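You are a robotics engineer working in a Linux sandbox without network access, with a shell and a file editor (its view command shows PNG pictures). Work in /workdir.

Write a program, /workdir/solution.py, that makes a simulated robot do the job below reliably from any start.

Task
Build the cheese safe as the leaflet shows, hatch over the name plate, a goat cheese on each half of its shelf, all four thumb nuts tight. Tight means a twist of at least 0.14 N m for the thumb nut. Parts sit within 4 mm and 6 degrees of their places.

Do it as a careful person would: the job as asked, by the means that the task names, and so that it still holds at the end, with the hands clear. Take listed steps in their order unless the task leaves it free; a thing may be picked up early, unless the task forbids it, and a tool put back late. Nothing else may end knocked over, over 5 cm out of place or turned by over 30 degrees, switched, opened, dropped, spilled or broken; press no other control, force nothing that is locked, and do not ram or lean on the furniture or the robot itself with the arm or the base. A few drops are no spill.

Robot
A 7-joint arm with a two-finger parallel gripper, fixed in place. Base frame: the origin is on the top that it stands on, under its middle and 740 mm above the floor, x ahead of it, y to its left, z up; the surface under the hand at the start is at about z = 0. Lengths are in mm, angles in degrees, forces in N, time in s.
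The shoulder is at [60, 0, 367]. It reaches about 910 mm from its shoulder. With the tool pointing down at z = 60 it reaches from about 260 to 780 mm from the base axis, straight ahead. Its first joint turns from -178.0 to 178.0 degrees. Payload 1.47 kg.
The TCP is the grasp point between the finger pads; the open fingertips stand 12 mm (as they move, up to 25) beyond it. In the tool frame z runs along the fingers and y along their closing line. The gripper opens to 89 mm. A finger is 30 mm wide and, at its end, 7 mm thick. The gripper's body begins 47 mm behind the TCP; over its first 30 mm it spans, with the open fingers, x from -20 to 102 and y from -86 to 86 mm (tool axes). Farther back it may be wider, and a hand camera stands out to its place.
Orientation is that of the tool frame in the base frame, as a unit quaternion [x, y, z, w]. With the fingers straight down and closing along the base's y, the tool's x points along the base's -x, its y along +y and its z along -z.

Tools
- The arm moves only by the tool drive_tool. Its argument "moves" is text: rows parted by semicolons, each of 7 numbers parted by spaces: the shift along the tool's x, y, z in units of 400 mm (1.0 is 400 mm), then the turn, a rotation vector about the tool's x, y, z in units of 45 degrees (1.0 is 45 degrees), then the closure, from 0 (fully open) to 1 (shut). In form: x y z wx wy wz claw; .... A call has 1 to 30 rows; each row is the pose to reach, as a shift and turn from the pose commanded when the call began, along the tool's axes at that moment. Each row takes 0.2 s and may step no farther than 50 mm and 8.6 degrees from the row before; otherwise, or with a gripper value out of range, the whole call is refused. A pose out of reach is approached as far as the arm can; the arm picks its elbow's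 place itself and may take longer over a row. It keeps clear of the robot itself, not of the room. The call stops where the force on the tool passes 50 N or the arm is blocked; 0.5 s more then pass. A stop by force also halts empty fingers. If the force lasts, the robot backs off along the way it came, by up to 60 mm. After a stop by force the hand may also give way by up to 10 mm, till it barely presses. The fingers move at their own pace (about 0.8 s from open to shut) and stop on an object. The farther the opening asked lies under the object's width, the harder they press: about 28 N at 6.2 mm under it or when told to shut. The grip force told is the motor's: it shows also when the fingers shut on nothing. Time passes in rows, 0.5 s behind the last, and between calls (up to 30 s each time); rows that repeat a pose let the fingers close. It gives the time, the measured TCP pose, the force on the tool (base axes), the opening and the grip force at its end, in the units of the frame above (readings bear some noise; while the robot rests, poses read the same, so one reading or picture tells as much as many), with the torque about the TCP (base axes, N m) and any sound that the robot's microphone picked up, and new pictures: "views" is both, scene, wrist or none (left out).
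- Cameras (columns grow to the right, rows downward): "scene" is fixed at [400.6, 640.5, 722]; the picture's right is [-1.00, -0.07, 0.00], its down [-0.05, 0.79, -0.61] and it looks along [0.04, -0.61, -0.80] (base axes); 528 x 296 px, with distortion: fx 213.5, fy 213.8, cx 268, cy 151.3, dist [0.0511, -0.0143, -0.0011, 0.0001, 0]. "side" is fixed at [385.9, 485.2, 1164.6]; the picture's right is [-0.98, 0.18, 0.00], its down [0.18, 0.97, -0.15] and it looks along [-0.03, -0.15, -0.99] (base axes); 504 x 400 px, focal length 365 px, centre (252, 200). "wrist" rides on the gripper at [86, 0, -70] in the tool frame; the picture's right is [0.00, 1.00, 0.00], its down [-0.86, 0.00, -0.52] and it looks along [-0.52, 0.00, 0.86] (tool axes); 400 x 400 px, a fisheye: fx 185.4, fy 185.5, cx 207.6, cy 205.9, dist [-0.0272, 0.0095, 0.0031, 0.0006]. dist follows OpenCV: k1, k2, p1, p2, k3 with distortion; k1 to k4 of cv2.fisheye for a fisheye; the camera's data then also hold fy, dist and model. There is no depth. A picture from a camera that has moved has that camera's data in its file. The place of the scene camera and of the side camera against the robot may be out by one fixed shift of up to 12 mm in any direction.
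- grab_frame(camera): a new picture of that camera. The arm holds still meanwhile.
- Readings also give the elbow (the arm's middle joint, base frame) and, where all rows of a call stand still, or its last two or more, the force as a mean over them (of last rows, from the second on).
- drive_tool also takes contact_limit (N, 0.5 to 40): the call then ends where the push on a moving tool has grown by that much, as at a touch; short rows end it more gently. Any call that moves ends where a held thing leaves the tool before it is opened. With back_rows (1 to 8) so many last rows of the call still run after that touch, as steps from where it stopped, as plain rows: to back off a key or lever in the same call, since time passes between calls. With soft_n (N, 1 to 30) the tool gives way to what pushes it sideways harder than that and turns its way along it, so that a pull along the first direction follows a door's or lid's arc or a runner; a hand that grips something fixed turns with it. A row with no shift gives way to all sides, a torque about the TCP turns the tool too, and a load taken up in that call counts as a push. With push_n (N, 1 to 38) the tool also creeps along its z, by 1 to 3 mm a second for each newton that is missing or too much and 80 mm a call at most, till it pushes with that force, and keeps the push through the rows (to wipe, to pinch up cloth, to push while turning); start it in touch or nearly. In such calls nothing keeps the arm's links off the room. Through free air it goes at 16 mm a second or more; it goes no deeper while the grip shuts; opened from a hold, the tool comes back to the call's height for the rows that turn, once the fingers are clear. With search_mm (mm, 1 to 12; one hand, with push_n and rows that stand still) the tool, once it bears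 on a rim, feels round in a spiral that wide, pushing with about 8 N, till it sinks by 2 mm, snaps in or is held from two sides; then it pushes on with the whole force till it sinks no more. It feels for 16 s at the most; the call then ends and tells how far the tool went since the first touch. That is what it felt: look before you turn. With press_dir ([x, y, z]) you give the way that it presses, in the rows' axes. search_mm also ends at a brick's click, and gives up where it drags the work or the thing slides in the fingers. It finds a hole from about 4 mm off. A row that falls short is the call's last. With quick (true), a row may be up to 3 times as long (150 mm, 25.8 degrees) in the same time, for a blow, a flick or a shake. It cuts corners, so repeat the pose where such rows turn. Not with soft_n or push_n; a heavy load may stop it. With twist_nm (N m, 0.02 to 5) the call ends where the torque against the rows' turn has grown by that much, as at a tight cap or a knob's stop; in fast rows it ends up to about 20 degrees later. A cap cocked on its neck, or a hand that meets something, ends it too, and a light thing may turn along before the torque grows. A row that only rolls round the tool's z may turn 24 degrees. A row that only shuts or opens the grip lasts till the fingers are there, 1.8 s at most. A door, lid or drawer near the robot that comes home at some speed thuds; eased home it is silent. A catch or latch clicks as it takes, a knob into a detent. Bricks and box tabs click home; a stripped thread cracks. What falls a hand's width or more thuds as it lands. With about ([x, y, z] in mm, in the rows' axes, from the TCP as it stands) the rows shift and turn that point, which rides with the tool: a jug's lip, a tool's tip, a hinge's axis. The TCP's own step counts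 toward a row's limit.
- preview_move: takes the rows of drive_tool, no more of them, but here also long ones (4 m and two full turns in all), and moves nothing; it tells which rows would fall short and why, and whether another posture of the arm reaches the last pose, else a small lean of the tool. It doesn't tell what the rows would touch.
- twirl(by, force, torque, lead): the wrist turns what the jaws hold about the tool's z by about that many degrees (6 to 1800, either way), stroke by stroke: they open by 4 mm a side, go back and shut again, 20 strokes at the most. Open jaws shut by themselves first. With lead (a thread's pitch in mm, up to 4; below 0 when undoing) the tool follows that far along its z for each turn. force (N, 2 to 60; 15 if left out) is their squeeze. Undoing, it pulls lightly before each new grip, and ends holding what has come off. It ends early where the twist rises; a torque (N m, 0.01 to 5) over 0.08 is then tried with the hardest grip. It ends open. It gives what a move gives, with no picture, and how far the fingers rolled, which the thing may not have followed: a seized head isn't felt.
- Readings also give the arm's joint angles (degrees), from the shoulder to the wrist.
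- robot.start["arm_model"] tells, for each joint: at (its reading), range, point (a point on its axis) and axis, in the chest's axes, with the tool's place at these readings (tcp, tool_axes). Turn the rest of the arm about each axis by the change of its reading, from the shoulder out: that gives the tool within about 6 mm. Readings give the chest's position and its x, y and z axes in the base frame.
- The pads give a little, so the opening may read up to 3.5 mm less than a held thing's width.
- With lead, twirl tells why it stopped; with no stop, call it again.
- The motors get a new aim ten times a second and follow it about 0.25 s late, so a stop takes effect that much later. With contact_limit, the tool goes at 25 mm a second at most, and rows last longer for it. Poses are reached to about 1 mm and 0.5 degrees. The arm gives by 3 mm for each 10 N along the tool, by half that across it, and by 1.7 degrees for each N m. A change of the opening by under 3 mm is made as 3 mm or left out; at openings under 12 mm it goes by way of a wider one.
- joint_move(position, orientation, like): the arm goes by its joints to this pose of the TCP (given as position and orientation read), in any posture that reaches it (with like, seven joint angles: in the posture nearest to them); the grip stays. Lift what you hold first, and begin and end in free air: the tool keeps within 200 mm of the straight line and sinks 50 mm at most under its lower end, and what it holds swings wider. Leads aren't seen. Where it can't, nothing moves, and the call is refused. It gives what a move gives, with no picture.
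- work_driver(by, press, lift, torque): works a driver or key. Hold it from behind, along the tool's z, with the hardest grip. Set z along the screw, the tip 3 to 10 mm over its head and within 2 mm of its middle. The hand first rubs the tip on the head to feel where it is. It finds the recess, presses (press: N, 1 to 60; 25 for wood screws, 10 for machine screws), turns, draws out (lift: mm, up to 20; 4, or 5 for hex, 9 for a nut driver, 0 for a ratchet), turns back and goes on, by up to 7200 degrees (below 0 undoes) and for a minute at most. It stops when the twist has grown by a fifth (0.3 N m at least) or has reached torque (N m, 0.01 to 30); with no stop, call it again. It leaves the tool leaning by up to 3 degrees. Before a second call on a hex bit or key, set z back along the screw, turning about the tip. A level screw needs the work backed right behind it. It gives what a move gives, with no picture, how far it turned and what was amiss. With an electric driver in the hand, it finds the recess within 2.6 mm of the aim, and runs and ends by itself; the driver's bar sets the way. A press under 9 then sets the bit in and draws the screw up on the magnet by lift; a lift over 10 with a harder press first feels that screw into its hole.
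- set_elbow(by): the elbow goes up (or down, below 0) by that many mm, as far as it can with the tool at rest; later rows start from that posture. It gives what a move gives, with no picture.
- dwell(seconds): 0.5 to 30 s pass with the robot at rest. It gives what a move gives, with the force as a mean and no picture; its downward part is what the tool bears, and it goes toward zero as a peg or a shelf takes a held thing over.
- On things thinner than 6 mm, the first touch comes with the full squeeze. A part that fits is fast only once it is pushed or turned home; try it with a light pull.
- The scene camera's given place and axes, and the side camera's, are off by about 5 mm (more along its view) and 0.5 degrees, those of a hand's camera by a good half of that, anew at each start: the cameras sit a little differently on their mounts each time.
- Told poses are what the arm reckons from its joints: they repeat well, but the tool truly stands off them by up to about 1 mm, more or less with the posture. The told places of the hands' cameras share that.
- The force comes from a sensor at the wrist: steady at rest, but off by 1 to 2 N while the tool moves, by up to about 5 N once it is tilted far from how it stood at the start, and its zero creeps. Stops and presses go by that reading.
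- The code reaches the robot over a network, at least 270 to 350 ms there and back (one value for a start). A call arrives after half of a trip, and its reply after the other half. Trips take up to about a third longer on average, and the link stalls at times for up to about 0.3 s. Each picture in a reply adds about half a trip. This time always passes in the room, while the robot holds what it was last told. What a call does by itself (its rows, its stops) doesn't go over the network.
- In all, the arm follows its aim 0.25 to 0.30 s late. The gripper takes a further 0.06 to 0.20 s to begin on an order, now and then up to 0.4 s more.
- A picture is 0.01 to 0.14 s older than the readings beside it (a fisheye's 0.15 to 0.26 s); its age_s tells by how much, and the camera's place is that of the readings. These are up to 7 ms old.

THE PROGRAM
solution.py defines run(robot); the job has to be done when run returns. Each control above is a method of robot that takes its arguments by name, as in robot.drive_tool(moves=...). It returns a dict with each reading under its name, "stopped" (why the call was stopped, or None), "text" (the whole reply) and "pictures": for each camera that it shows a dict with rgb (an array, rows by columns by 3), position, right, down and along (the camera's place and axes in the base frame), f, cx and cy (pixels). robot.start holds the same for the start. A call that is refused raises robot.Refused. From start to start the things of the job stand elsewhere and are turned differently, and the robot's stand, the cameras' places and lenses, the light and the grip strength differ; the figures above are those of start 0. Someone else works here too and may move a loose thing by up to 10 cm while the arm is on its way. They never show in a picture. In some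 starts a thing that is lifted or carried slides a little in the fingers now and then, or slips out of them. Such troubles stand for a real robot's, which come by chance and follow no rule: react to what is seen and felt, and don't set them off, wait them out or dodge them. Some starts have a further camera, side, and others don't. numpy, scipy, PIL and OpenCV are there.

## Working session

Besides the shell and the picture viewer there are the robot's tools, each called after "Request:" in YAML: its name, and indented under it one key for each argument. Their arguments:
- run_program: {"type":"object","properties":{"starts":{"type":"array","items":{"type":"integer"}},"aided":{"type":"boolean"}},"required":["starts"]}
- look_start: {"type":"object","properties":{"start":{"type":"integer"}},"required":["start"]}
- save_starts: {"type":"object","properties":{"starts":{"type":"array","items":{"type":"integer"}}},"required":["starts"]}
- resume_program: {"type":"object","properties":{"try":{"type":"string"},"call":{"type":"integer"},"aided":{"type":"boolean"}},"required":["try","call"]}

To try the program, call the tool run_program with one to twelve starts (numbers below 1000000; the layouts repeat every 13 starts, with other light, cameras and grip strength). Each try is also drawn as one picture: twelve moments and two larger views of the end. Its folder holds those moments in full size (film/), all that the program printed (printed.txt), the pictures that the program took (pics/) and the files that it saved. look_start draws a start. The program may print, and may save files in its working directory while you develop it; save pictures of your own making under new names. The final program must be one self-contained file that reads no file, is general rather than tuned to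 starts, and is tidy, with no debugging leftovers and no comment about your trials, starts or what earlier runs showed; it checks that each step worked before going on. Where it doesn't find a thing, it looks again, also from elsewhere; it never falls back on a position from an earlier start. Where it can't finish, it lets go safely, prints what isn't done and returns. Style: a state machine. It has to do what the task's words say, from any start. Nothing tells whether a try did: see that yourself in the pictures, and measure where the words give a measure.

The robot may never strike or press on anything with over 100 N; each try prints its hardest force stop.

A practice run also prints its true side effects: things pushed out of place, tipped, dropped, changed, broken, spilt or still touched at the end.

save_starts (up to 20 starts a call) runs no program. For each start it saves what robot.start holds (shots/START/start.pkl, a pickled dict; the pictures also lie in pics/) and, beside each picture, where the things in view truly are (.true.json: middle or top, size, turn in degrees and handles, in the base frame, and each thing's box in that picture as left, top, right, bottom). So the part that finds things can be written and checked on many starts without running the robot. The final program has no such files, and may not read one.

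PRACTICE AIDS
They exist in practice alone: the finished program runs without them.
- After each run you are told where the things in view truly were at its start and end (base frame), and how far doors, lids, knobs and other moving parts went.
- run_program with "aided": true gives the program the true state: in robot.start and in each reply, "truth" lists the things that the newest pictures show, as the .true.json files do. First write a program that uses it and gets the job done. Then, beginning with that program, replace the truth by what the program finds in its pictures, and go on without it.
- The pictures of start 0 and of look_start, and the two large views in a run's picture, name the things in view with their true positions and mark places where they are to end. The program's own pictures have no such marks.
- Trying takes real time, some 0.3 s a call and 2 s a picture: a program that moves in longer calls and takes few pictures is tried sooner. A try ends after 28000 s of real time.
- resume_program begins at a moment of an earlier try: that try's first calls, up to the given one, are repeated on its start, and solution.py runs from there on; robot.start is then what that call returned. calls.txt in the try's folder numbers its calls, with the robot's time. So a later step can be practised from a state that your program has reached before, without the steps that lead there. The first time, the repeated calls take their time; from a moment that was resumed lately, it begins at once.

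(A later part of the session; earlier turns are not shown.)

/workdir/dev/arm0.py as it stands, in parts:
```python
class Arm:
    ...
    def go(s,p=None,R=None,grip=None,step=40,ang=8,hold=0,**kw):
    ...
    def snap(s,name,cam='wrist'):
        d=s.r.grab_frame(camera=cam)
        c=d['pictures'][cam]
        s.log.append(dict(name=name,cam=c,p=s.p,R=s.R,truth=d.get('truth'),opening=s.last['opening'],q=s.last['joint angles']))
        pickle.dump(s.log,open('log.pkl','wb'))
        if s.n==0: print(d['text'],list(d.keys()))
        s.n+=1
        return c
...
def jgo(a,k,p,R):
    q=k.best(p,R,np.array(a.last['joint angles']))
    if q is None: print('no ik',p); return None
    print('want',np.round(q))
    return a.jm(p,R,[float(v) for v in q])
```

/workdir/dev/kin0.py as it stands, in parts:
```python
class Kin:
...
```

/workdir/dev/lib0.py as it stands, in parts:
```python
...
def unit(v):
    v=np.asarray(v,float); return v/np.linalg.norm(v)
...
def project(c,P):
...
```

Request:
run_program:
  starts: [0]
  aided: true

```text
start 0: the program ran to its end; ended at 170 s after 99 calls; force stops 0; side effects: none; picture: runs/004_start0/film.png
truly, at the start (base frame, mm): slate base middle [360.0, 185.0, 92.0], turned -180.0 degrees; grooved post middle [346.0, 392.0, 73.0], turned -169.0 degrees; grooved post middle [209.0, 74.0, 73.0], turned 161.0 degrees; grooved post middle [-153.0, 259.0, 73.0], turned -137.0 degrees; grooved post middle [212.0, -10.0, 73.0], turned 5.0 degrees; short screen middle [170.0, 370.0, 39.0], turned -92.0 degrees; short screen middle [130.0, 371.0, 39.0], turned -92.0 degrees; short screen middle [90.0, 372.0, 39.0], turned -92.0 degrees; short screen middle [50.0, 374.0, 39.0], turned -92.0 degrees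; long screen middle [10.0, 375.0, 39.0], turned -92.0 degrees; long screen middle [-30.0, 376.0, 39.0], turned -92.0 degrees; sliding hatch middle [-70.0, 377.0, 93.0], turned -92.0 degrees; divided shelf middle [785.0, 423.0, 17.0], turned -23.0 degrees; goat cheese middle [468.0, 357.0, 15.0], turned 100.0 degrees; goat cheese middle [441.0, 471.0, 19.0], turned -164.0 degrees; notched roof middle [612.0, 185.0, 22.0], turned -174.0 degrees
truly, at the end (base frame, mm): slate base middle [360.0, 185.0, 92.0], turned -180.0 degrees; grooved post middle [346.0, 392.0, 73.0], turned -167.0 degrees; grooved post middle [209.0, 74.0, 73.0], turned 161.0 degrees; grooved post middle [-153.0, 259.0, 73.0], turned -137.0 degrees; grooved post middle [212.0, -10.0, 73.0], turned 5.0 degrees; short screen middle [170.0, 370.0, 39.0], turned -92.0 degrees; short screen middle [130.0, 371.0, 39.0], turned -92.0 degrees; short screen middle [90.0, 372.0, 39.0], turned -92.0 degrees; short screen middle [50.0, 374.0, 39.0], turned -92.0 degrees; long screen middle [10.0, 375.0, 39.0], turned -92.0 degrees; long screen middle [-30.0, 376.0, 39.0], turned -92.0 degrees; sliding hatch middle [-70.0, 377.0, 93.0], turned -92.0 degrees; divided shelf middle [785.0, 423.0, 17.0], turned -23.0 degrees; goat cheese middle [468.0, 357.0, 15.0], turned 100.0 degrees; goat cheese middle [441.0, 471.0, 19.0], turned -164.0 degrees; notched roof middle [612.0, 185.0, 22.0], turned -174.0 degrees
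.2] [0.1, 0.5, 0.4] 88.9 None t 124.8
go [447.9 259.1 200. ] got [448.3 258.4 200.5] err 0.92 0.03 [28.4, 9.8, 5.3, 127.6, -1.4, 42.6, 79.7] [-0.2, 0.2, -0.1] 88.9 None t 127.6
go [447.9 259.1 330. ] got [448.5 259.2 329.9] err 0.59 0.12 [27.9, -0.4, 5.8, 116.9, 0.0, 63.6, 78.7] [-0.2, 0.3, -0.2] 88.9 None t 130.6
want [ 16.  20.   0.  91.  -0.  69. -74.]
jm [612. 155. 330.] got [612.  154.7 329.4] [12.5, 20.2, 3.7, 90.4, -1.1, 69.6, -73.7] None t 134.7
go [612. 155. 110.] got [612.8 155.4 110.1] err 0.90 0.34 [14.5, 37.1, 1.3, 102.7, -0.8, 40.3, -73.9] [0.3, 0.1, 0.0] 88.9 None t 136.8
go [612. 155. 330.] got [611.3 154.9 328.7] err 1.48 0.34 [13.3, 20.1, 2.8, 90.6, -0.8, 69.5, -73.9] [-0.2, 0.2, -0.3] 88.9 None t 139.4
want [20. 16.  0. 96.  0. 68. 20.]
jm [582. 185. 330.] got [582.6 185.  329.8] [20.6, 16.1, -1.2, 96.0, 0.3, 67.9, 19.4] None t 142.4
go [582. 185. 110.] got [583.2 185.5 110.7] err 1.48 0.11 [20.1, 34.0, -0.6, 108.1, 0.5, 37.8, 19.2] [0.2, 0.3, 0.5] 88.9 None t 144.5
go [582. 185. 200.] got [581.8 185.  200.1] err 0.22 0.00 [20.1, 24.2, -0.6, 106.7, 0.3, 49.1, 19.3] [-0.2, 0.4, 0.1] 88.9 None t 146.5
want [28. 46.  2. 86. -5. 13.  4.]
jm [715. 380. 200.] got [715.3 379.4 200.5] [27.8, 46.2, 2.5, 86.0, -5.8, 12.8, 4.2] None t 149.1
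go [715. 380.  90.] got [715.1 380.5  90.8] err 0.95 0.12 [28.9, 59.9, 0.9, 81.6, -6.1, 3.6, 5.1] [0.0, -1.4, 0.3] 88.9 None t 151.4
go [565. 300. 290.] got [564.9 300.2 289.4] err 0.64 0.12 [27.3, 8.6, 3.0, 129.0, -5.0, 7.5, 4.8] [0.0, -1.3, 0.1] 88.9 None t 155.0
go [565. 300. 330.] got [565.7 300.1 330.2] err 0.73 0.12 [26.5, 4.4, 4.1, 126.6, -2.9, 14.0, 3.1] [-0.2, -1.3, 0.2] 88.9 None t 156.1
want [ 87. -19.   0. 135.  -0.  63.  87.]
jm [ 80. 372. 330.] got [ 79.8 371.9 330.4] [83.3, -18.9, 3.3, 135.5, 1.2, 63.2, 86.0] None t 158.8
go [ 80. 372. 205.] got [ 80.8 371.9 205. ] err 0.81 0.26 [81.3, -6.9, 5.4, 146.8, 1.3, 40.1, 85.9] [0.0, 0.0, 0.4] 88.9 None t 160.5
go [  0. 372. 205.] got [1.000e-01 3.723e+02 2.046e+02] err 0.51 0.26 [85.8, -6.3, 13.5, 146.1, 2.3, 39.9, 97.6] [0.1, 0.3, 0.1] 88.9 None t 162.3
go [170. 370. 205.] got [169.4 370.2 204.6] err 0.75 0.20 [72.2, -4.4, 1.2, 144.3, 0.4, 40.1, 73.3] [-0.1, 0.4, 0.3] 88.9 None t 165.6
go [170. 370. 105.] got [170.3 370.8 105. ] err 0.85 0.20 [76.7, 12.3, -3.0, 146.3, 2.2, 21.4, 71.9] [0.0, 0.1, 0.2] 88.9 None t 167.8
go [170. 370. 305.] got [170.2 369.5 305.3] err 0.62 0.28 [74.7, -14.8, -1.3, 136.1, -0.2, 58.5, 73.7] [0.0, 0.4, 0.5] 88.9 None t 170.2
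```

```bash
cd /workdir; ls runs/004_start0 runs/004_start0/pics | head -30; head -c 5000 runs/004_start0/printed.txt | tail -c 2500; cat > dev/leaf.py <<'EOF'
import sys; sys.path.insert(0,'dev')
from lib0 import *
L=pickle.load(open('runs/004_start0/log.pkl','rb'))
print([l['name'] for l in L])
TL=np.array([825.,-105,270]);TR=np.array([409.,-184,267]);BL=np.array([801.,42,0])
ex=unit(TR-TL);ey=unit(BL-TL)
out=[]
for l in L[:10]:
    _,u,v=l['name'].split('_');u=float(u);v=float(v)
    U,V=np.meshgrid(u+np.arange(-75,75,.25),v+np.arange(5,130,.25))
    uv=project(l['cam'],TL+U[...,None]*ex+V[...,None]*ey).astype(np.float32)
    out.append(cv2.remap(l['cam']['rgb'][:,:,::-1],uv[...,0],uv[...,1],cv2.INTER_CUBIC))
cv2.imwrite('v/leafA.png',np.vstack([np.hstack([out[3],out[2]]),np.hstack([out[1],out[0]])]))
cv2.imwrite('v/leafB.png',np.vstack([np.hstack(out[4:7]),np.hstack(out[7:10][::-1])]))
EOF
python3 dev/leaf.py
```

```text
runs/004_start0:
calls.txt
film
film.png
log.pkl
pics
printed.txt
solution.py

runs/004_start0/pics:
000_scene.json
000_scene.png
000_side.json
000_side.png
000_wrist.json
000_wrist.png
006_wrist.json
006_wrist.png
009_wrist.json
009_wrist.png
011_wrist.json
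011_wrist.png
013_wrist.json
013_wrist.png
016_wrist.json
016_wrist.png
018_wrist.json
018_wrist.png
020_wrist.json
020_wrist.png
5, 7.9, 4.1, 137.6, -1.2, 34.7, 51.6] [0.1, 0.0, 0.0] 88.9 None t 40.1
go [261.6 375.6 330. ] got [261.3 375.2 330.1] err 0.49 0.16 [56.1, -8.2, 5.5, 125.3, 0.9, 63.0, 50.1] [0.1, -0.1, -0.6] 88.9 None t 42.5
want [ 52.  -0.   0. 117.  -0.  63. -49.]
jm [350.8 367.5 330. ] got [350.7 367.8 329.7] [52.6, 0.0, -0.9, 116.5, 0.0, 63.7, -49.0] None t 45.6
go [350.8 367.5 165. ] got [350.6 367.  165. ] err 0.49 0.25 [51.2, 14.4, 0.4, 128.4, -0.3, 37.2, -49.3] [-0.1, 0.3, 0.1] 88.9 None t 47.6
go [362.4 307.6 165. ] got [361.9 307.1 164.4] err 0.92 0.23 [46.6, 8.6, -1.1, 136.8, 0.3, 34.6, -56.0] [-0.1, 0.2, -0.2] 88.9 None t 49.4
go [362.4 307.6 330. ] got [362.  307.  329.8] err 0.74 0.25 [45.5, -7.4, 0.0, 124.7, -0.1, 62.7, -55.7] [0.1, 0.2, -0.3] 88.9 None t 51.9
want [ 56.   6.   0. 109.  -0.  65. 135.]
jm [341.2 416.5 330. ] got [341.6 416.8 329.7] [47.5, 6.3, 8.9, 109.0, -1.2, 64.7, 135.8] None t 56.6
go [341.2 416.5 165. ] got [341.2 416.6 165.3] err 0.31 0.17 [48.0, 19.8, 8.3, 120.5, -4.5, 40.0, 138.2] [0.0, 0.2, 0.2] 88.9 None t 58.5
go [329.6 476.4 165. ] got [329.7 476.5 164.8] err 0.24 0.28 [52.6, 27.0, 8.7, 109.3, -5.9, 44.2, 143.5] [0.1, 0.3, 0.1] 88.9 None t 60.4
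go [329.6 476.4 330. ] got [329.2 475.9 330. ] err 0.65 0.20 [51.8, 14.8, 9.9, 98.0, -2.8, 67.4, 141.4] [-0.2, 0.1, 0.0] 88.9 None t 62.8
want [33. 24.  0. 85. -0. 71.  3.]
jm [556.7 323.  330. ] got [556.7 323.2 330.4] [30.9, 24.1, 2.6, 84.6, -0.9, 71.4, 3.8] None t 66.6
go [556.7 323.   45. ] got [557.  323.   45.9] err 0.96 0.15 [32.4, 47.9, 0.7, 96.2, -1.0, 35.9, 3.8] [0.1, 0.1, -0.1] 88.9 None t 69.9
go [556.7 323.  330. ] got [556.6 322.9 330.6] err 0.61 0.09 [31.5, 24.0, 2.0, 84.7, -0.9, 71.3, 3.7] [0.0, 0.0, -0.8] 88.9 None t 72.9
want [35. 29.  0. 78. -0. 74. 95.]
jm [564.  350.3 330. ] got [564.2 350.5 330.6] [35.2, 29.0, -0.6, 77.1, 0.3, 74.0, 94.7] None t 76.5
go [564.  350.3  45. ] got [564.1 350.4  45.9] err 0.91 0.11 [35.5, 51.3, -0.8, 89.5, 0.9, 39.2, 94.3] [0.1, 0.2, 0.1] 88.9 None t 79.8
go [564.  350.3 330. ] got [564.3 350.1 330.6] err 0.71 0.00 [35.9, 28.9, -1.6, 77.2, 0.8, 73.9, 94.3] [-0.1, 0.2, 0.1] 88.9 None t 83.0
want [ 62.  10.   0. 105.  -0.  66. -28.]
jm [301. 462. 330.] got [301.3 462.  329.9] [62.4, 9.6, 0.0, 104.7, -0.1, 65.6, -27.5] None t 87.3
go [301. 462.  45.] got [301.4 461.9  44.8] err 0.46 0.16 [62.4, 38.4, 0.1, 115.2, -0.3, 26.3, -27.3] [-0.4, 0.3, 0.0] 88.9 None t 89.9
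go [301. 462. 330.] got [300.7 461.7 329.7] err 0.52 0.26 [59.9, 9.5, 2.8, 104.['leaf_350_-5', 'leaf_260_-5', 'leaf_160_-5', 'leaf_70_-5', 'leaf_70_85', 'leaf_160_85', 'leaf_245_85', 'leaf_245_160', 'leaf_160_160', 'leaf_70_160', 'post_top_11', 'post_over_11', 'post_top_101', 'post_over_101', 'post_top_-79', 'post_over_-79', 'nutA_30', 'nutA_-60', 'nutD_90', 'nutD_30', 'base_90', 'rod_90', 'base_0', 'rod_0', 'base_-45', 'rod_-45', 'roof_90', 'roof_0', 'shelf', 'rack_0', 'rack2', 'rack3']
```

View /workdir/v/leafA.png

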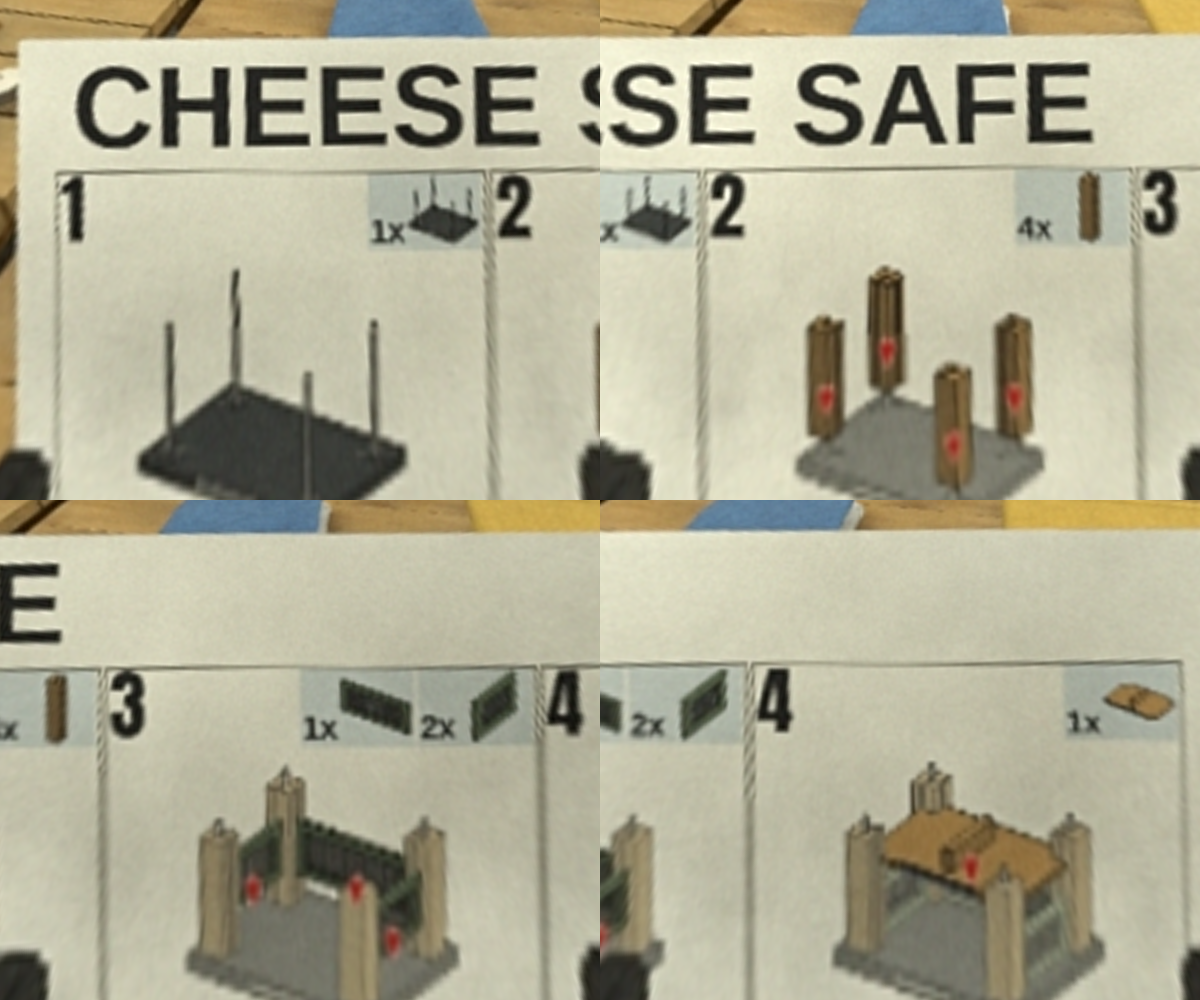

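View /workdir/v/leafB.png

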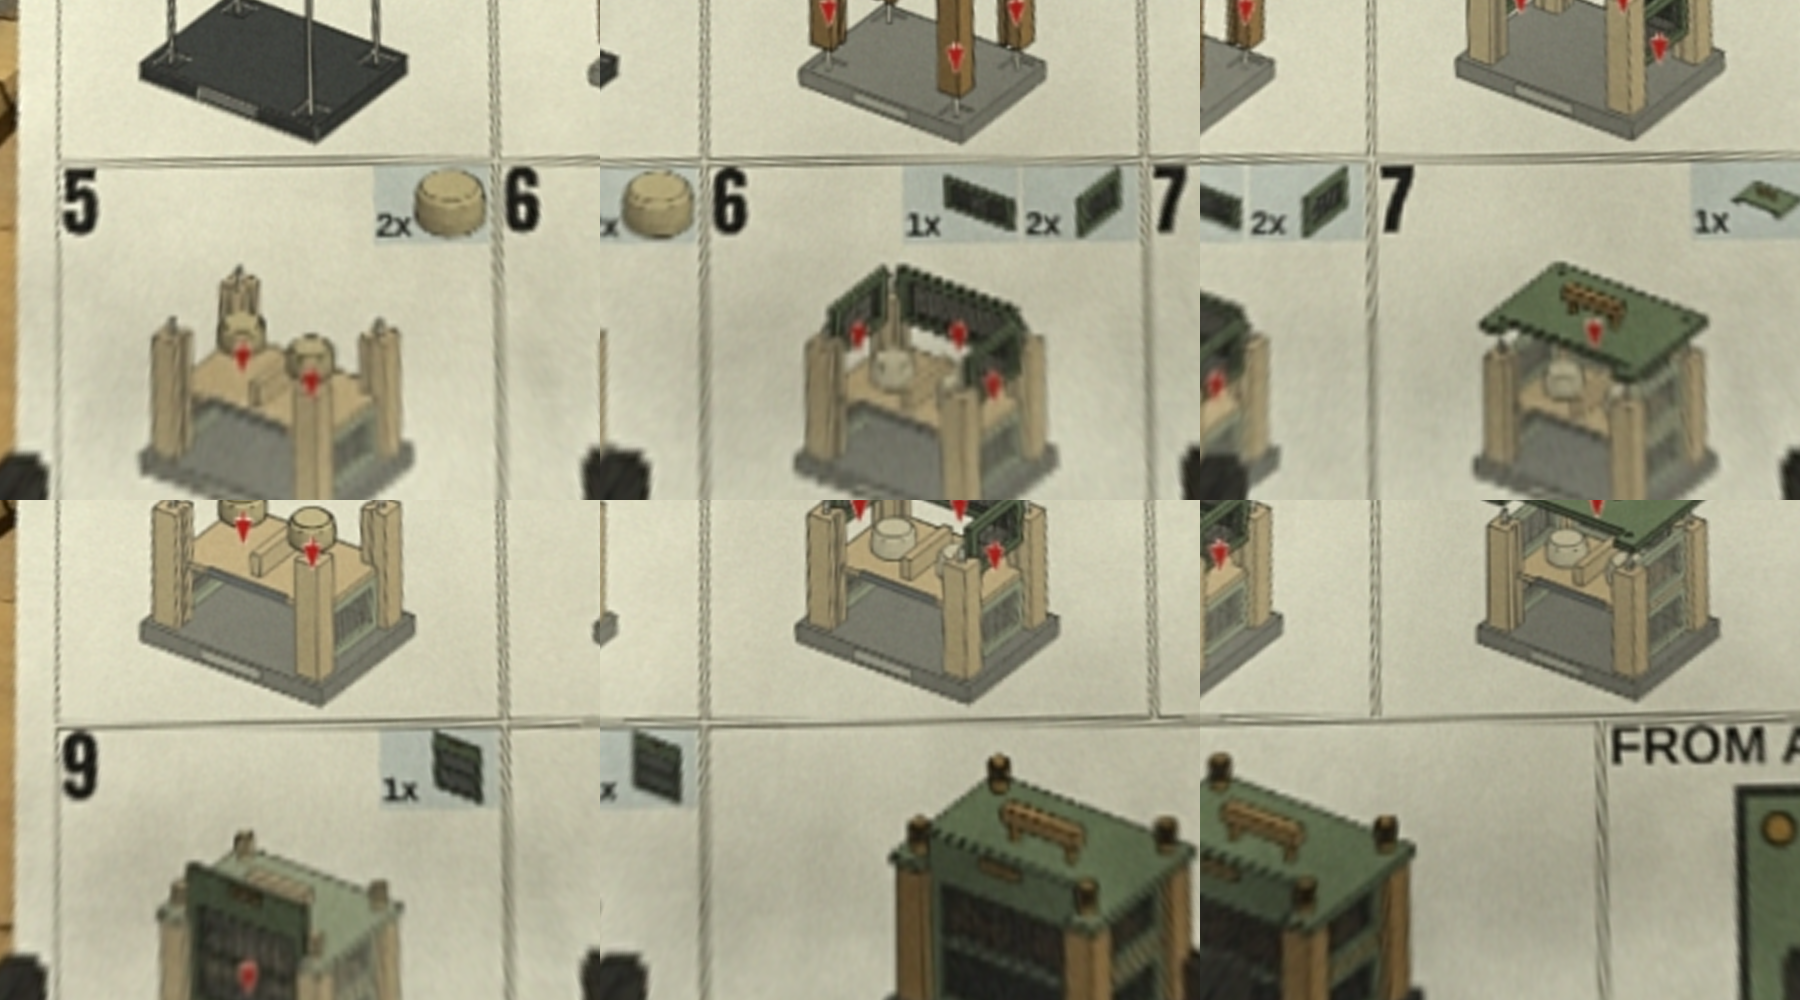

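```bash
cd /workdir; cat > dev/mont.py <<'EOF'
import sys,pickle,cv2,numpy as np
def mont(ims,out,cols=3,scale=1.5,names=None):
    o=[]
    for i,im in enumerate(ims):
        im=cv2.resize(np.ascontiguousarray(im[:,:,::-1]),None,fx=scale,fy=scale,interpolation=cv2.INTER_CUBIC)
        if names: cv2.putText(im,str(names[i]),(5,18),0,.6,(0,0,255),2)
        o.append(im)
    h=max(i.shape[0] for i in o);w=max(i.shape[1] for i in o)
    o=[np.pad(i,((0,h-i.shape[0]),(0,w-i.shape[1]),(0,0))) for i in o]
    while len(o)%cols:o.append(o[0]*0)
    cv2.imwrite(out,np.vstack([np.hstack(o[i:i+cols]) for i in range(0,len(o),cols)]))
EOF
python3 -c "
import sys; sys.path.insert(0,'dev')
from mont import *
L=pickle.load(open('runs/004_start0/log.pkl','rb'))
mont([l['cam']['rgb'][100:300,110:310] for l in L[10:16]],'v/a.png',3,2.5,[l['name'] for l in L[10:16]])
mont([l['cam']['rgb'][150:250,160:260] for l in L[16:20]],'v/b.png',4,4,[l['name'] for l in L[16:20]])
"
```

```text
(no output)
```

View /workdir/v/a.png

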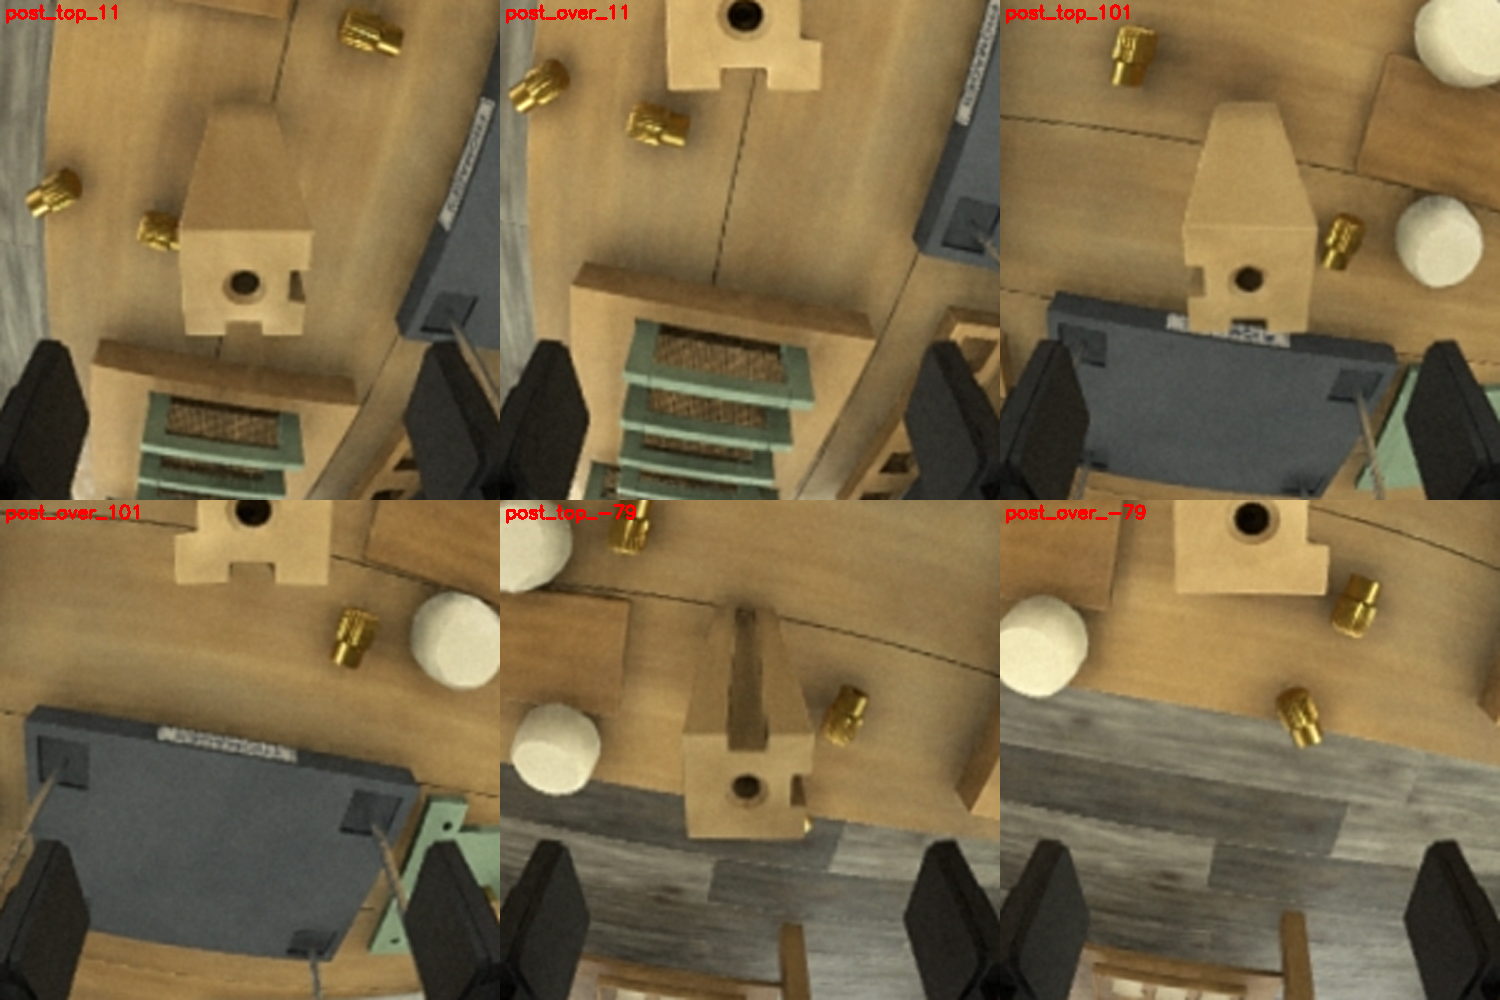

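View /workdir/v/b.png

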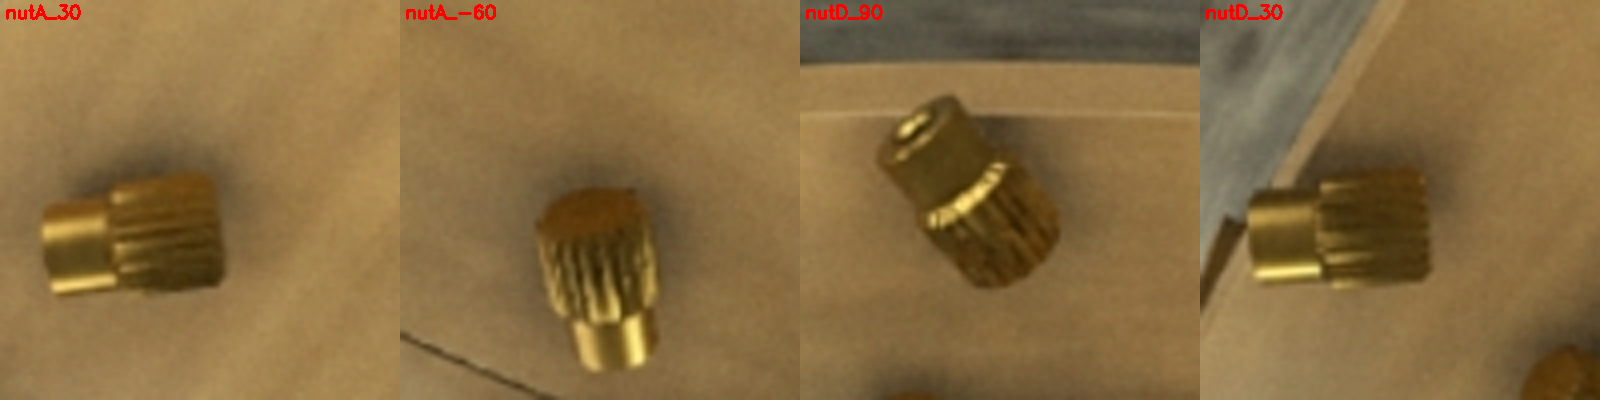

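```bash
cd /workdir; python3 -c "
import sys; sys.path.insert(0,'dev')
from mont import *
L=pickle.load(open('runs/004_start0/log.pkl','rb'))
ii=[20,21,26,28,30,31]
mont([L[i]['cam']['rgb'][20:330,45:365] for i in ii],'v/a.png',3,2,[L[i]['name'] for i in ii])
"
```

```text
(no output)
```

View /workdir/v/a.png

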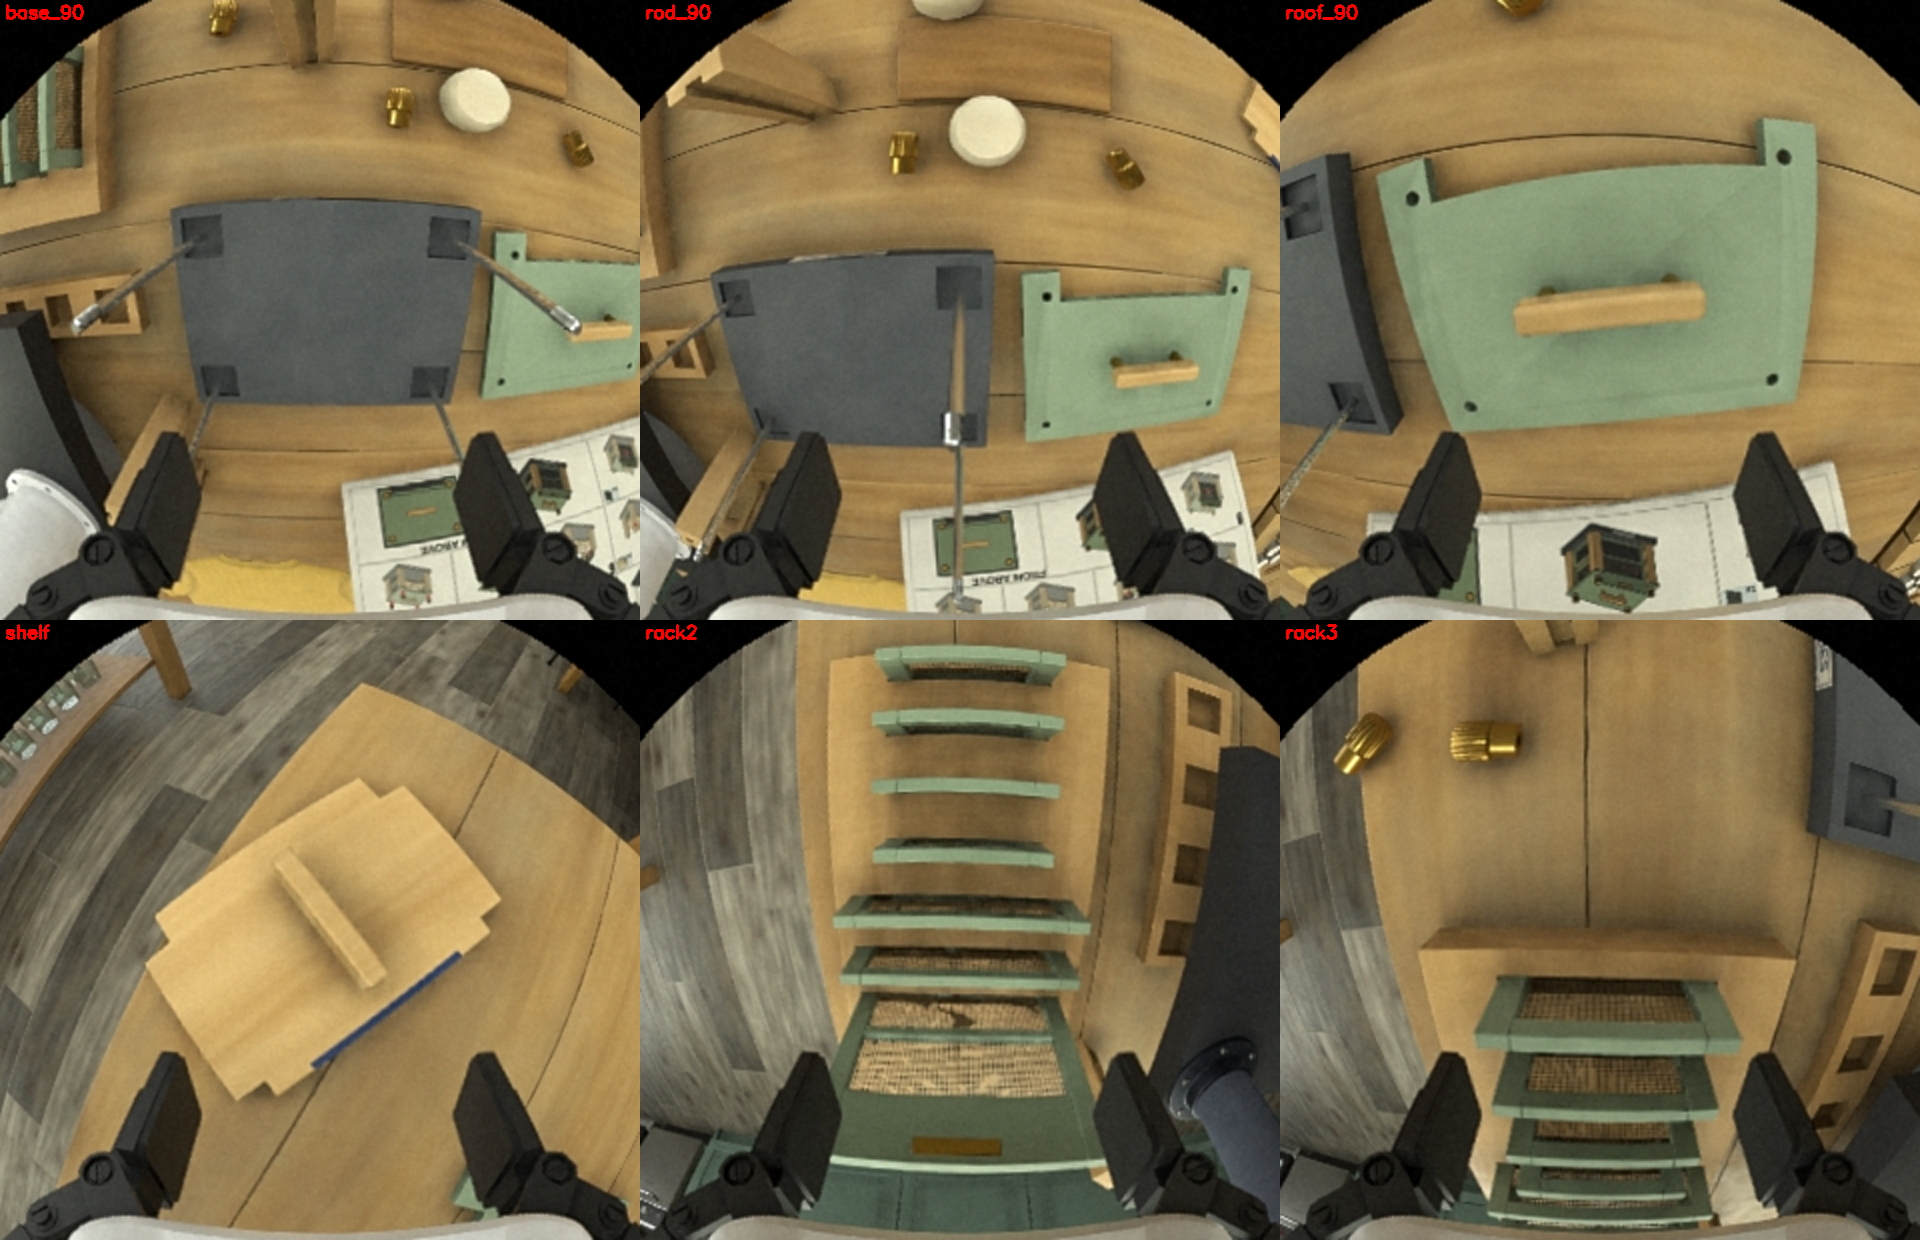

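```bash
cd /workdir; python3 -c "
import pickle,numpy as np
np.set_printoptions(precision=2,suppress=True)
for i in range(20):
    s=pickle.load(open(f'shots/{i}/start.pkl','rb'))['pictures']
    c=s['scene'];w=s['wrist']
    print(i,c['position'],c['along'],c['f'],'|',w['f'],w['cx'],w['cy'],w['dist'],w['rgb'][140:240,150:250].mean((0,1)))
"
cat > dev/e2.py <<'EOF'
def run(robot):
    a=Arm(robot);k=Kin(robot.start)
    c=robot.start['pictures']['scene']
    al=c['along'].copy(); az=np.degrees(np.arctan2(al[1],al[0]))
    mid=c['position']+al*270
    print(mid)
    a.go(a.p+[0,0,100])
    for name,R in [('side',np.column_stack([c['right'],np.cross(c['down'],c['right']),c['down']])),
                   ('side2',np.column_stack([-c['right'],np.cross(c['down'],-c['right']),c['down']])),
                   ('front',np.column_stack([-c['along'],np.cross(c['down'],-c['along']),c['down']])),
                   ('back',np.column_stack([c['along'],np.cross(c['down'],c['along']),c['down']]))]:
        R=Rot.from_matrix(R).as_matrix()
        p=mid+R@[0,0,85]
        if jgo(a,k,p,R) is None: continue
        for g in (0,0.45,0.66,1):
            a.go(grip=g,hold=2); print(g,a.last['opening'],a.last['finger_force'])
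            a.snap(f'{name}_{g}','scene')
            if name=='side': a.snap(f'w_{g}')
EOF
cat dev/lib0.py dev/kin0.py dev/arm0.py dev/e2.py > solution.py
```

```text
0 [400.6 640.5 722. ] [ 0.04 -0.61 -0.8 ] 213.5 | 185.4 207.6 205.9 [-0.03  0.01  0.    0.  ] [140.58 118.85  79.32]
1 [219.7 495.1 719.2] [-0.02 -0.32 -0.95] 163.9 | 185.4 207.6 205.9 [-0.03  0.01  0.    0.  ] [172.25 148.41  98.59]
2 [397.5 641.4 721.3] [-0.17 -0.56 -0.81] 179.7 | 185.4 207.6 205.9 [-0.03  0.01  0.    0.  ] [88.75 78.19 56.22]
3 [ 58.7 496.5 561.5] [ 0.56 -0.23 -0.8 ] 162.2 | 185.4 207.6 205.9 [-0.03  0.01  0.    0.  ] [142.39 110.82  67.96]
4 [ 55.1 639.5 563.6] [ 0.32 -0.68 -0.66] 226.0 | 185.4 207.6 205.9 [-0.03  0.01  0.    0.  ] [150.28 133.24 102.7 ]
5 [  58.  -646.2  561.7] [ 0.51  0.25 -0.82] 224.3 | 185.4 207.6 205.9 [-0.03  0.01  0.    0.  ] [160.14 131.36  84.06]
6 [392.5 492.8 722.9] [-0.48 -0.46 -0.74] 169.0 | 185.4 207.6 205.9 [-0.03  0.01  0.    0.  ] [112.77 105.29  78.52]
7 [405.5 496.2 559.9] [ 0.36 -0.25 -0.9 ] 162.2 | 185.4 207.6 205.9 [-0.03  0.01  0.    0.  ] [152.99 126.24  81.86]
8 [403.6 492.6 560.8] [ 0.24 -0.48 -0.85] 162.2 | 185.4 207.6 205.9 [-0.03  0.01  0.    0.  ] [107.04 100.55  81.86]
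9 [  58.7 -643.8  563.1] [ 0.56  0.4  -0.73] 183.7 | 185.4 207.6 205.9 [-0.03  0.01  0.    0.  ] [128.73 113.46  82.2 ]
10 [400.9 641.9 720.7] [ 0.06 -0.52 -0.85] 232.1 | 185.4 207.6 205.9 [-0.03  0.01  0.    0.  ] [112.75  90.2   56.52]
11 [403.7 492.9 560.7] [ 0.24 -0.46 -0.86] 162.2 | 185.4 207.6 205.9 [-0.03  0.01  0.    0.  ] [139.58 118.54  81.23]
12 [396.8 641.9 721.1] [-0.21 -0.52 -0.83] 221.6 | 185.4 207.6 205.9 [-0.03  0.01  0.    0.  ] [135.94 110.62  70.13]
13 [223.1 640.7 722.3] [ 0.2  -0.6  -0.78] 188.4 | 185.4 207.6 205.9 [-0.03  0.01  0.    0.  ] [150.39 116.29  72.25]
14 [397.8 638.4 563.9] [-0.14 -0.75 -0.65] 191.8 | 185.4 207.6 205.9 [-0.03  0.01  0.    0.  ] [150.03 120.03  71.88]
15 [405.4 643.5 720.9] [ 0.35 -0.42 -0.84] 191.8 | 185.4 207.6 205.9 [-0.03  0.01  0.    0.  ] [119.66 101.83  68.78]
16 [ 50.8 492.9 720.1] [ 0.05 -0.45 -0.89] 229.5 | 185.4 207.6 205.9 [-0.03  0.01  0.    0.  ] [172.7  131.78  80.03]
17 [396.9 646.6 719. ] [-0.2  -0.22 -0.95] 228.1 | 185.4 207.6 205.9 [-0.03  0.01  0.    0.  ] [140.62 111.76  73.23]
18 [  51.4 -643.3  720.5] [ 0.09  0.43 -0.9 ] 169.8 | 185.4 207.6 205.9 [-0.03  0.01  0.    0.  ] [149.76 129.85  91.84]
19 [224.7 492.3 721.7] [ 0.3  -0.49 -0.81] 218.4 | 185.4 207.6 205.9 [-0.03  0.01  0.    0.  ] [162.21 144.8   98.71]
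```

Request:
run_program:
  starts: [4]

```text
start 4: the program ran to its end; ended at 60 s after 41 calls; force stops 0; side effects: none; picture: runs/005_start4/film.png
truly, at the start (base frame, mm): slate base middle [458.0, 196.0, 92.0], turned 173.0 degrees; grooved post middle [-83.0, 254.0, 73.0], turned 89.0 degrees; grooved post middle [366.0, 51.0, 73.0], turned -147.0 degrees; grooved post middle [272.0, 78.0, 73.0], turned -159.0 degrees; grooved post middle [179.0, 77.0, 73.0], turned -80.0 degrees; short screen middle [278.0, 339.0, 39.0], turned -97.0 degrees; short screen middle [238.0, 344.0, 39.0], turned -97.0 degrees; short screen middle [199.0, 349.0, 39.0], turned -97.0 degrees; short screen middle [159.0, 354.0, 39.0], turned -97.0 degrees; long screen middle [119.0, 360.0, 39.0], turned -97.0 degrees; long screen middle [80.0, 365.0, 39.0], turned -97.0 degrees; sliding hatch middle [40.0, 370.0, 93.0], turned -97.0 degrees; divided shelf middle [801.0, 373.0, 17.0], turned -174.0 degrees; goat cheese middle [656.0, 464.0, 19.0], turned -3.0 degrees; goat cheese middle [402.0, 395.0, 15.0], turned 126.0 degrees; notched roof middle [708.0, 202.0, 22.0], turned -178.0 degrees
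truly, at the end (base frame, mm): slate base middle [458.0, 196.0, 92.0], turned 173.0 degrees; grooved post middle [-83.0, 254.0, 73.0], turned 89.0 degrees; grooved post middle [366.0, 51.0, 73.0], turned -147.0 degrees; grooved post middle [272.0, 78.0, 73.0], turned -159.0 degrees; grooved post middle [179.0, 77.0, 73.0], turned -80.0 degrees; short screen middle [278.0, 339.0, 39.0], turned -97.0 degrees; short screen middle [238.0, 344.0, 39.0], turned -97.0 degrees; short screen middle [199.0, 349.0, 39.0], turned -97.0 degrees; short screen middle [159.0, 354.0, 39.0], turned -97.0 degrees; long screen middle [119.0, 360.0, 39.0], turned -97.0 degrees; long screen middle [80.0, 365.0, 39.0], turned -97.0 degrees; sliding hatch middle [40.0, 370.0, 93.0], turned -97.0 degrees; divided shelf middle [801.0, 373.0, 17.0], turned -174.0 degrees; goat cheese middle [656.0, 464.0, 19.0], turned -3.0 degrees; goat cheese middle [402.0, 395.0, 15.0], turned 126.0 degrees; notched roof middle [708.0, 202.0, 22.0], turned -178.0 degrees
r 0.49 0.21 [64.8, 12.7, -1.6, 113.0, -125.1, -40.3, -1.4] [0.4, -1.1, 0.7] 30.0 None t 13.6
0.66 30.0 0.1
go [117.9 507.8 321. ] got [117.5 507.7 320.8] err 0.49 0.21 [64.8, 12.7, -1.6, 113.0, -125.1, -40.3, -1.4] [0.5, -1.1, 0.7] 0.0 None t 16.3
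1 0.0 21.2
want [ 79.  -7.  -0. 137.  60.  27.   4.]
jm [117.9 507.8 321. ] got [118.1 507.7 321.1] [75.3, -6.7, 3.8, 136.8, 60.4, 27.3, 3.9] None t 21.9
go [117.9 507.8 321. ] got [118.3 507.8 320.9] err 0.40 0.08 [75.3, -6.7, 3.8, 136.8, 60.4, 27.3, 3.9] [0.5, -1.2, 0.8] 88.3 None t 24.3
0 88.3 0.1
go [117.9 507.8 321. ] got [118.3 507.8 320.9] err 0.40 0.08 [75.3, -6.7, 3.8, 136.8, 60.4, 27.3, 3.9] [0.4, -1.1, 0.8] 48.5 None t 26.8
0.45 48.5 0.1
go [117.9 507.8 321. ] got [118.3 507.8 320.9] err 0.40 0.08 [75.3, -6.7, 3.8, 136.8, 60.4, 27.3, 3.9] [0.3, -1.2, 0.8] 30.5 None t 29.2
0.66 30.5 0.1
go [117.9 507.8 321. ] got [118.3 507.8 320.9] err 0.40 0.08 [75.3, -6.7, 3.8, 136.8, 60.4, 27.3, 3.9] [0.4, -1.1, 0.8] 0.0 None t 31.7
1 0.0 20.5
want [ 79.  -7.  -0. 137.  60.  27. -86.]
jm [117.9 507.8 321. ] got [118.2 507.6 320.8] [77.3, -6.7, 1.9, 136.9, 60.1, 27.0, -85.9] None t 34.9
go [117.9 507.8 321. ] got [118.2 507.5 320.8] err 0.50 0.14 [77.3, -6.7, 1.9, 136.9, 60.1, 27.0, -85.8] [0.2, -1.3, 1.0] 88.8 None t 37.1
0 88.8 0.0
go [117.9 507.8 321. ] got [118.2 507.5 320.8] err 0.50 0.14 [77.3, -6.7, 1.9, 136.9, 60.1, 27.0, -85.8] [0.3, -1.4, 0.8] 48.7 None t 39.6
0.45 48.7 0.1
go [117.9 507.8 321. ] got [118.2 507.5 320.8] err 0.50 0.14 [77.3, -6.7, 1.9, 136.9, 60.1, 27.0, -85.8] [0.2, -1.3, 0.9] 30.0 None t 41.9
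0.66 30.0 0.1
go [117.9 507.8 321. ] got [118.2 507.5 320.8] err 0.50 0.14 [77.3, -6.7, 1.9, 136.9, 60.1, 27.0, -85.8] [0.3, -1.3, 1.0] 0.0 None t 44.1
1 0.0 21.2
want [ 79.  -7.  -0. 137.  60.  27.  94.]
jm [117.9 507.8 321. ] got [118.3 507.9 321.3] [80.3, -6.7, -1.0, 136.9, 59.9, 26.7, 94.3] None t 49.3
go [117.9 507.8 321. ] got [118.1 507.9 320.8] err 0.29 0.15 [80.3, -6.7, -1.0, 136.9, 60.0, 26.7, 94.2] [0.0, -1.1, 1.0] 88.8 None t 51.9
0 88.8 0.1
go [117.9 507.8 321. ] got [118.1 507.9 320.8] err 0.29 0.15 [80.3, -6.7, -1.0, 136.9, 60.0, 26.7, 94.2] [-0.1, -1.1, 0.9] 48.7 None t 54.5
0.45 48.7 0.1
go [117.9 507.8 321. ] got [118.1 507.9 320.8] err 0.29 0.15 [80.3, -6.7, -1.0, 136.9, 60.0, 26.7, 94.2] [0.1, -1.3, 0.8] 30.0 None t 56.6
0.66 30.0 0.0
go [117.9 507.8 321. ] got [118.1 507.9 320.8] err 0.29 0.15 [80.3, -6.7, -1.0, 136.9, 60.0, 26.7, 94.2] [0.0, -1.2, 0.9] 0.0 None t 58.9
1 0.0 20.5
```

```bash
cd /workdir; cat > dev/hand.py <<'EOF'
import sys; sys.path.insert(0,'dev')
from lib0 import *
from mont import *
import glob
L=pickle.load(open(sorted(glob.glob('runs/*_start4'))[-1]+'/log.pkl','rb'))
out=[];nm=[]
for l in L:
    if l['name'] in ('side_0','side2_1','front_0','front_0.45','front_0.66','front_1'):
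        U,V=np.meshgrid(np.arange(-130,130,.5),np.arange(-260,40,.5))
        ax=0 if 'side' in l['name'] else 1
        P=l['p']+U[...,None]*l['R'][:,ax]+V[...,None]*l['R'][:,2]
        uv=project(l['cam'],P).astype(np.float32)
        im=cv2.remap(l['cam']['rgb'],uv[...,0],uv[...,1],cv2.INTER_CUBIC)
        for u in range(-120,130,20):
            for v in range(-260,40,20):
                cv2.circle(im,((u+130)*2,(v+260)*2),2 if u==0 or v%100==0 else 1,(255,0,0),-1)
        out.append(im);nm.append(l['name']+' %.1f'%l['opening'])
mont(out,'v/a.png',3,1,nm)
EOF
python3 dev/hand.py
```

```text
(no output)
```

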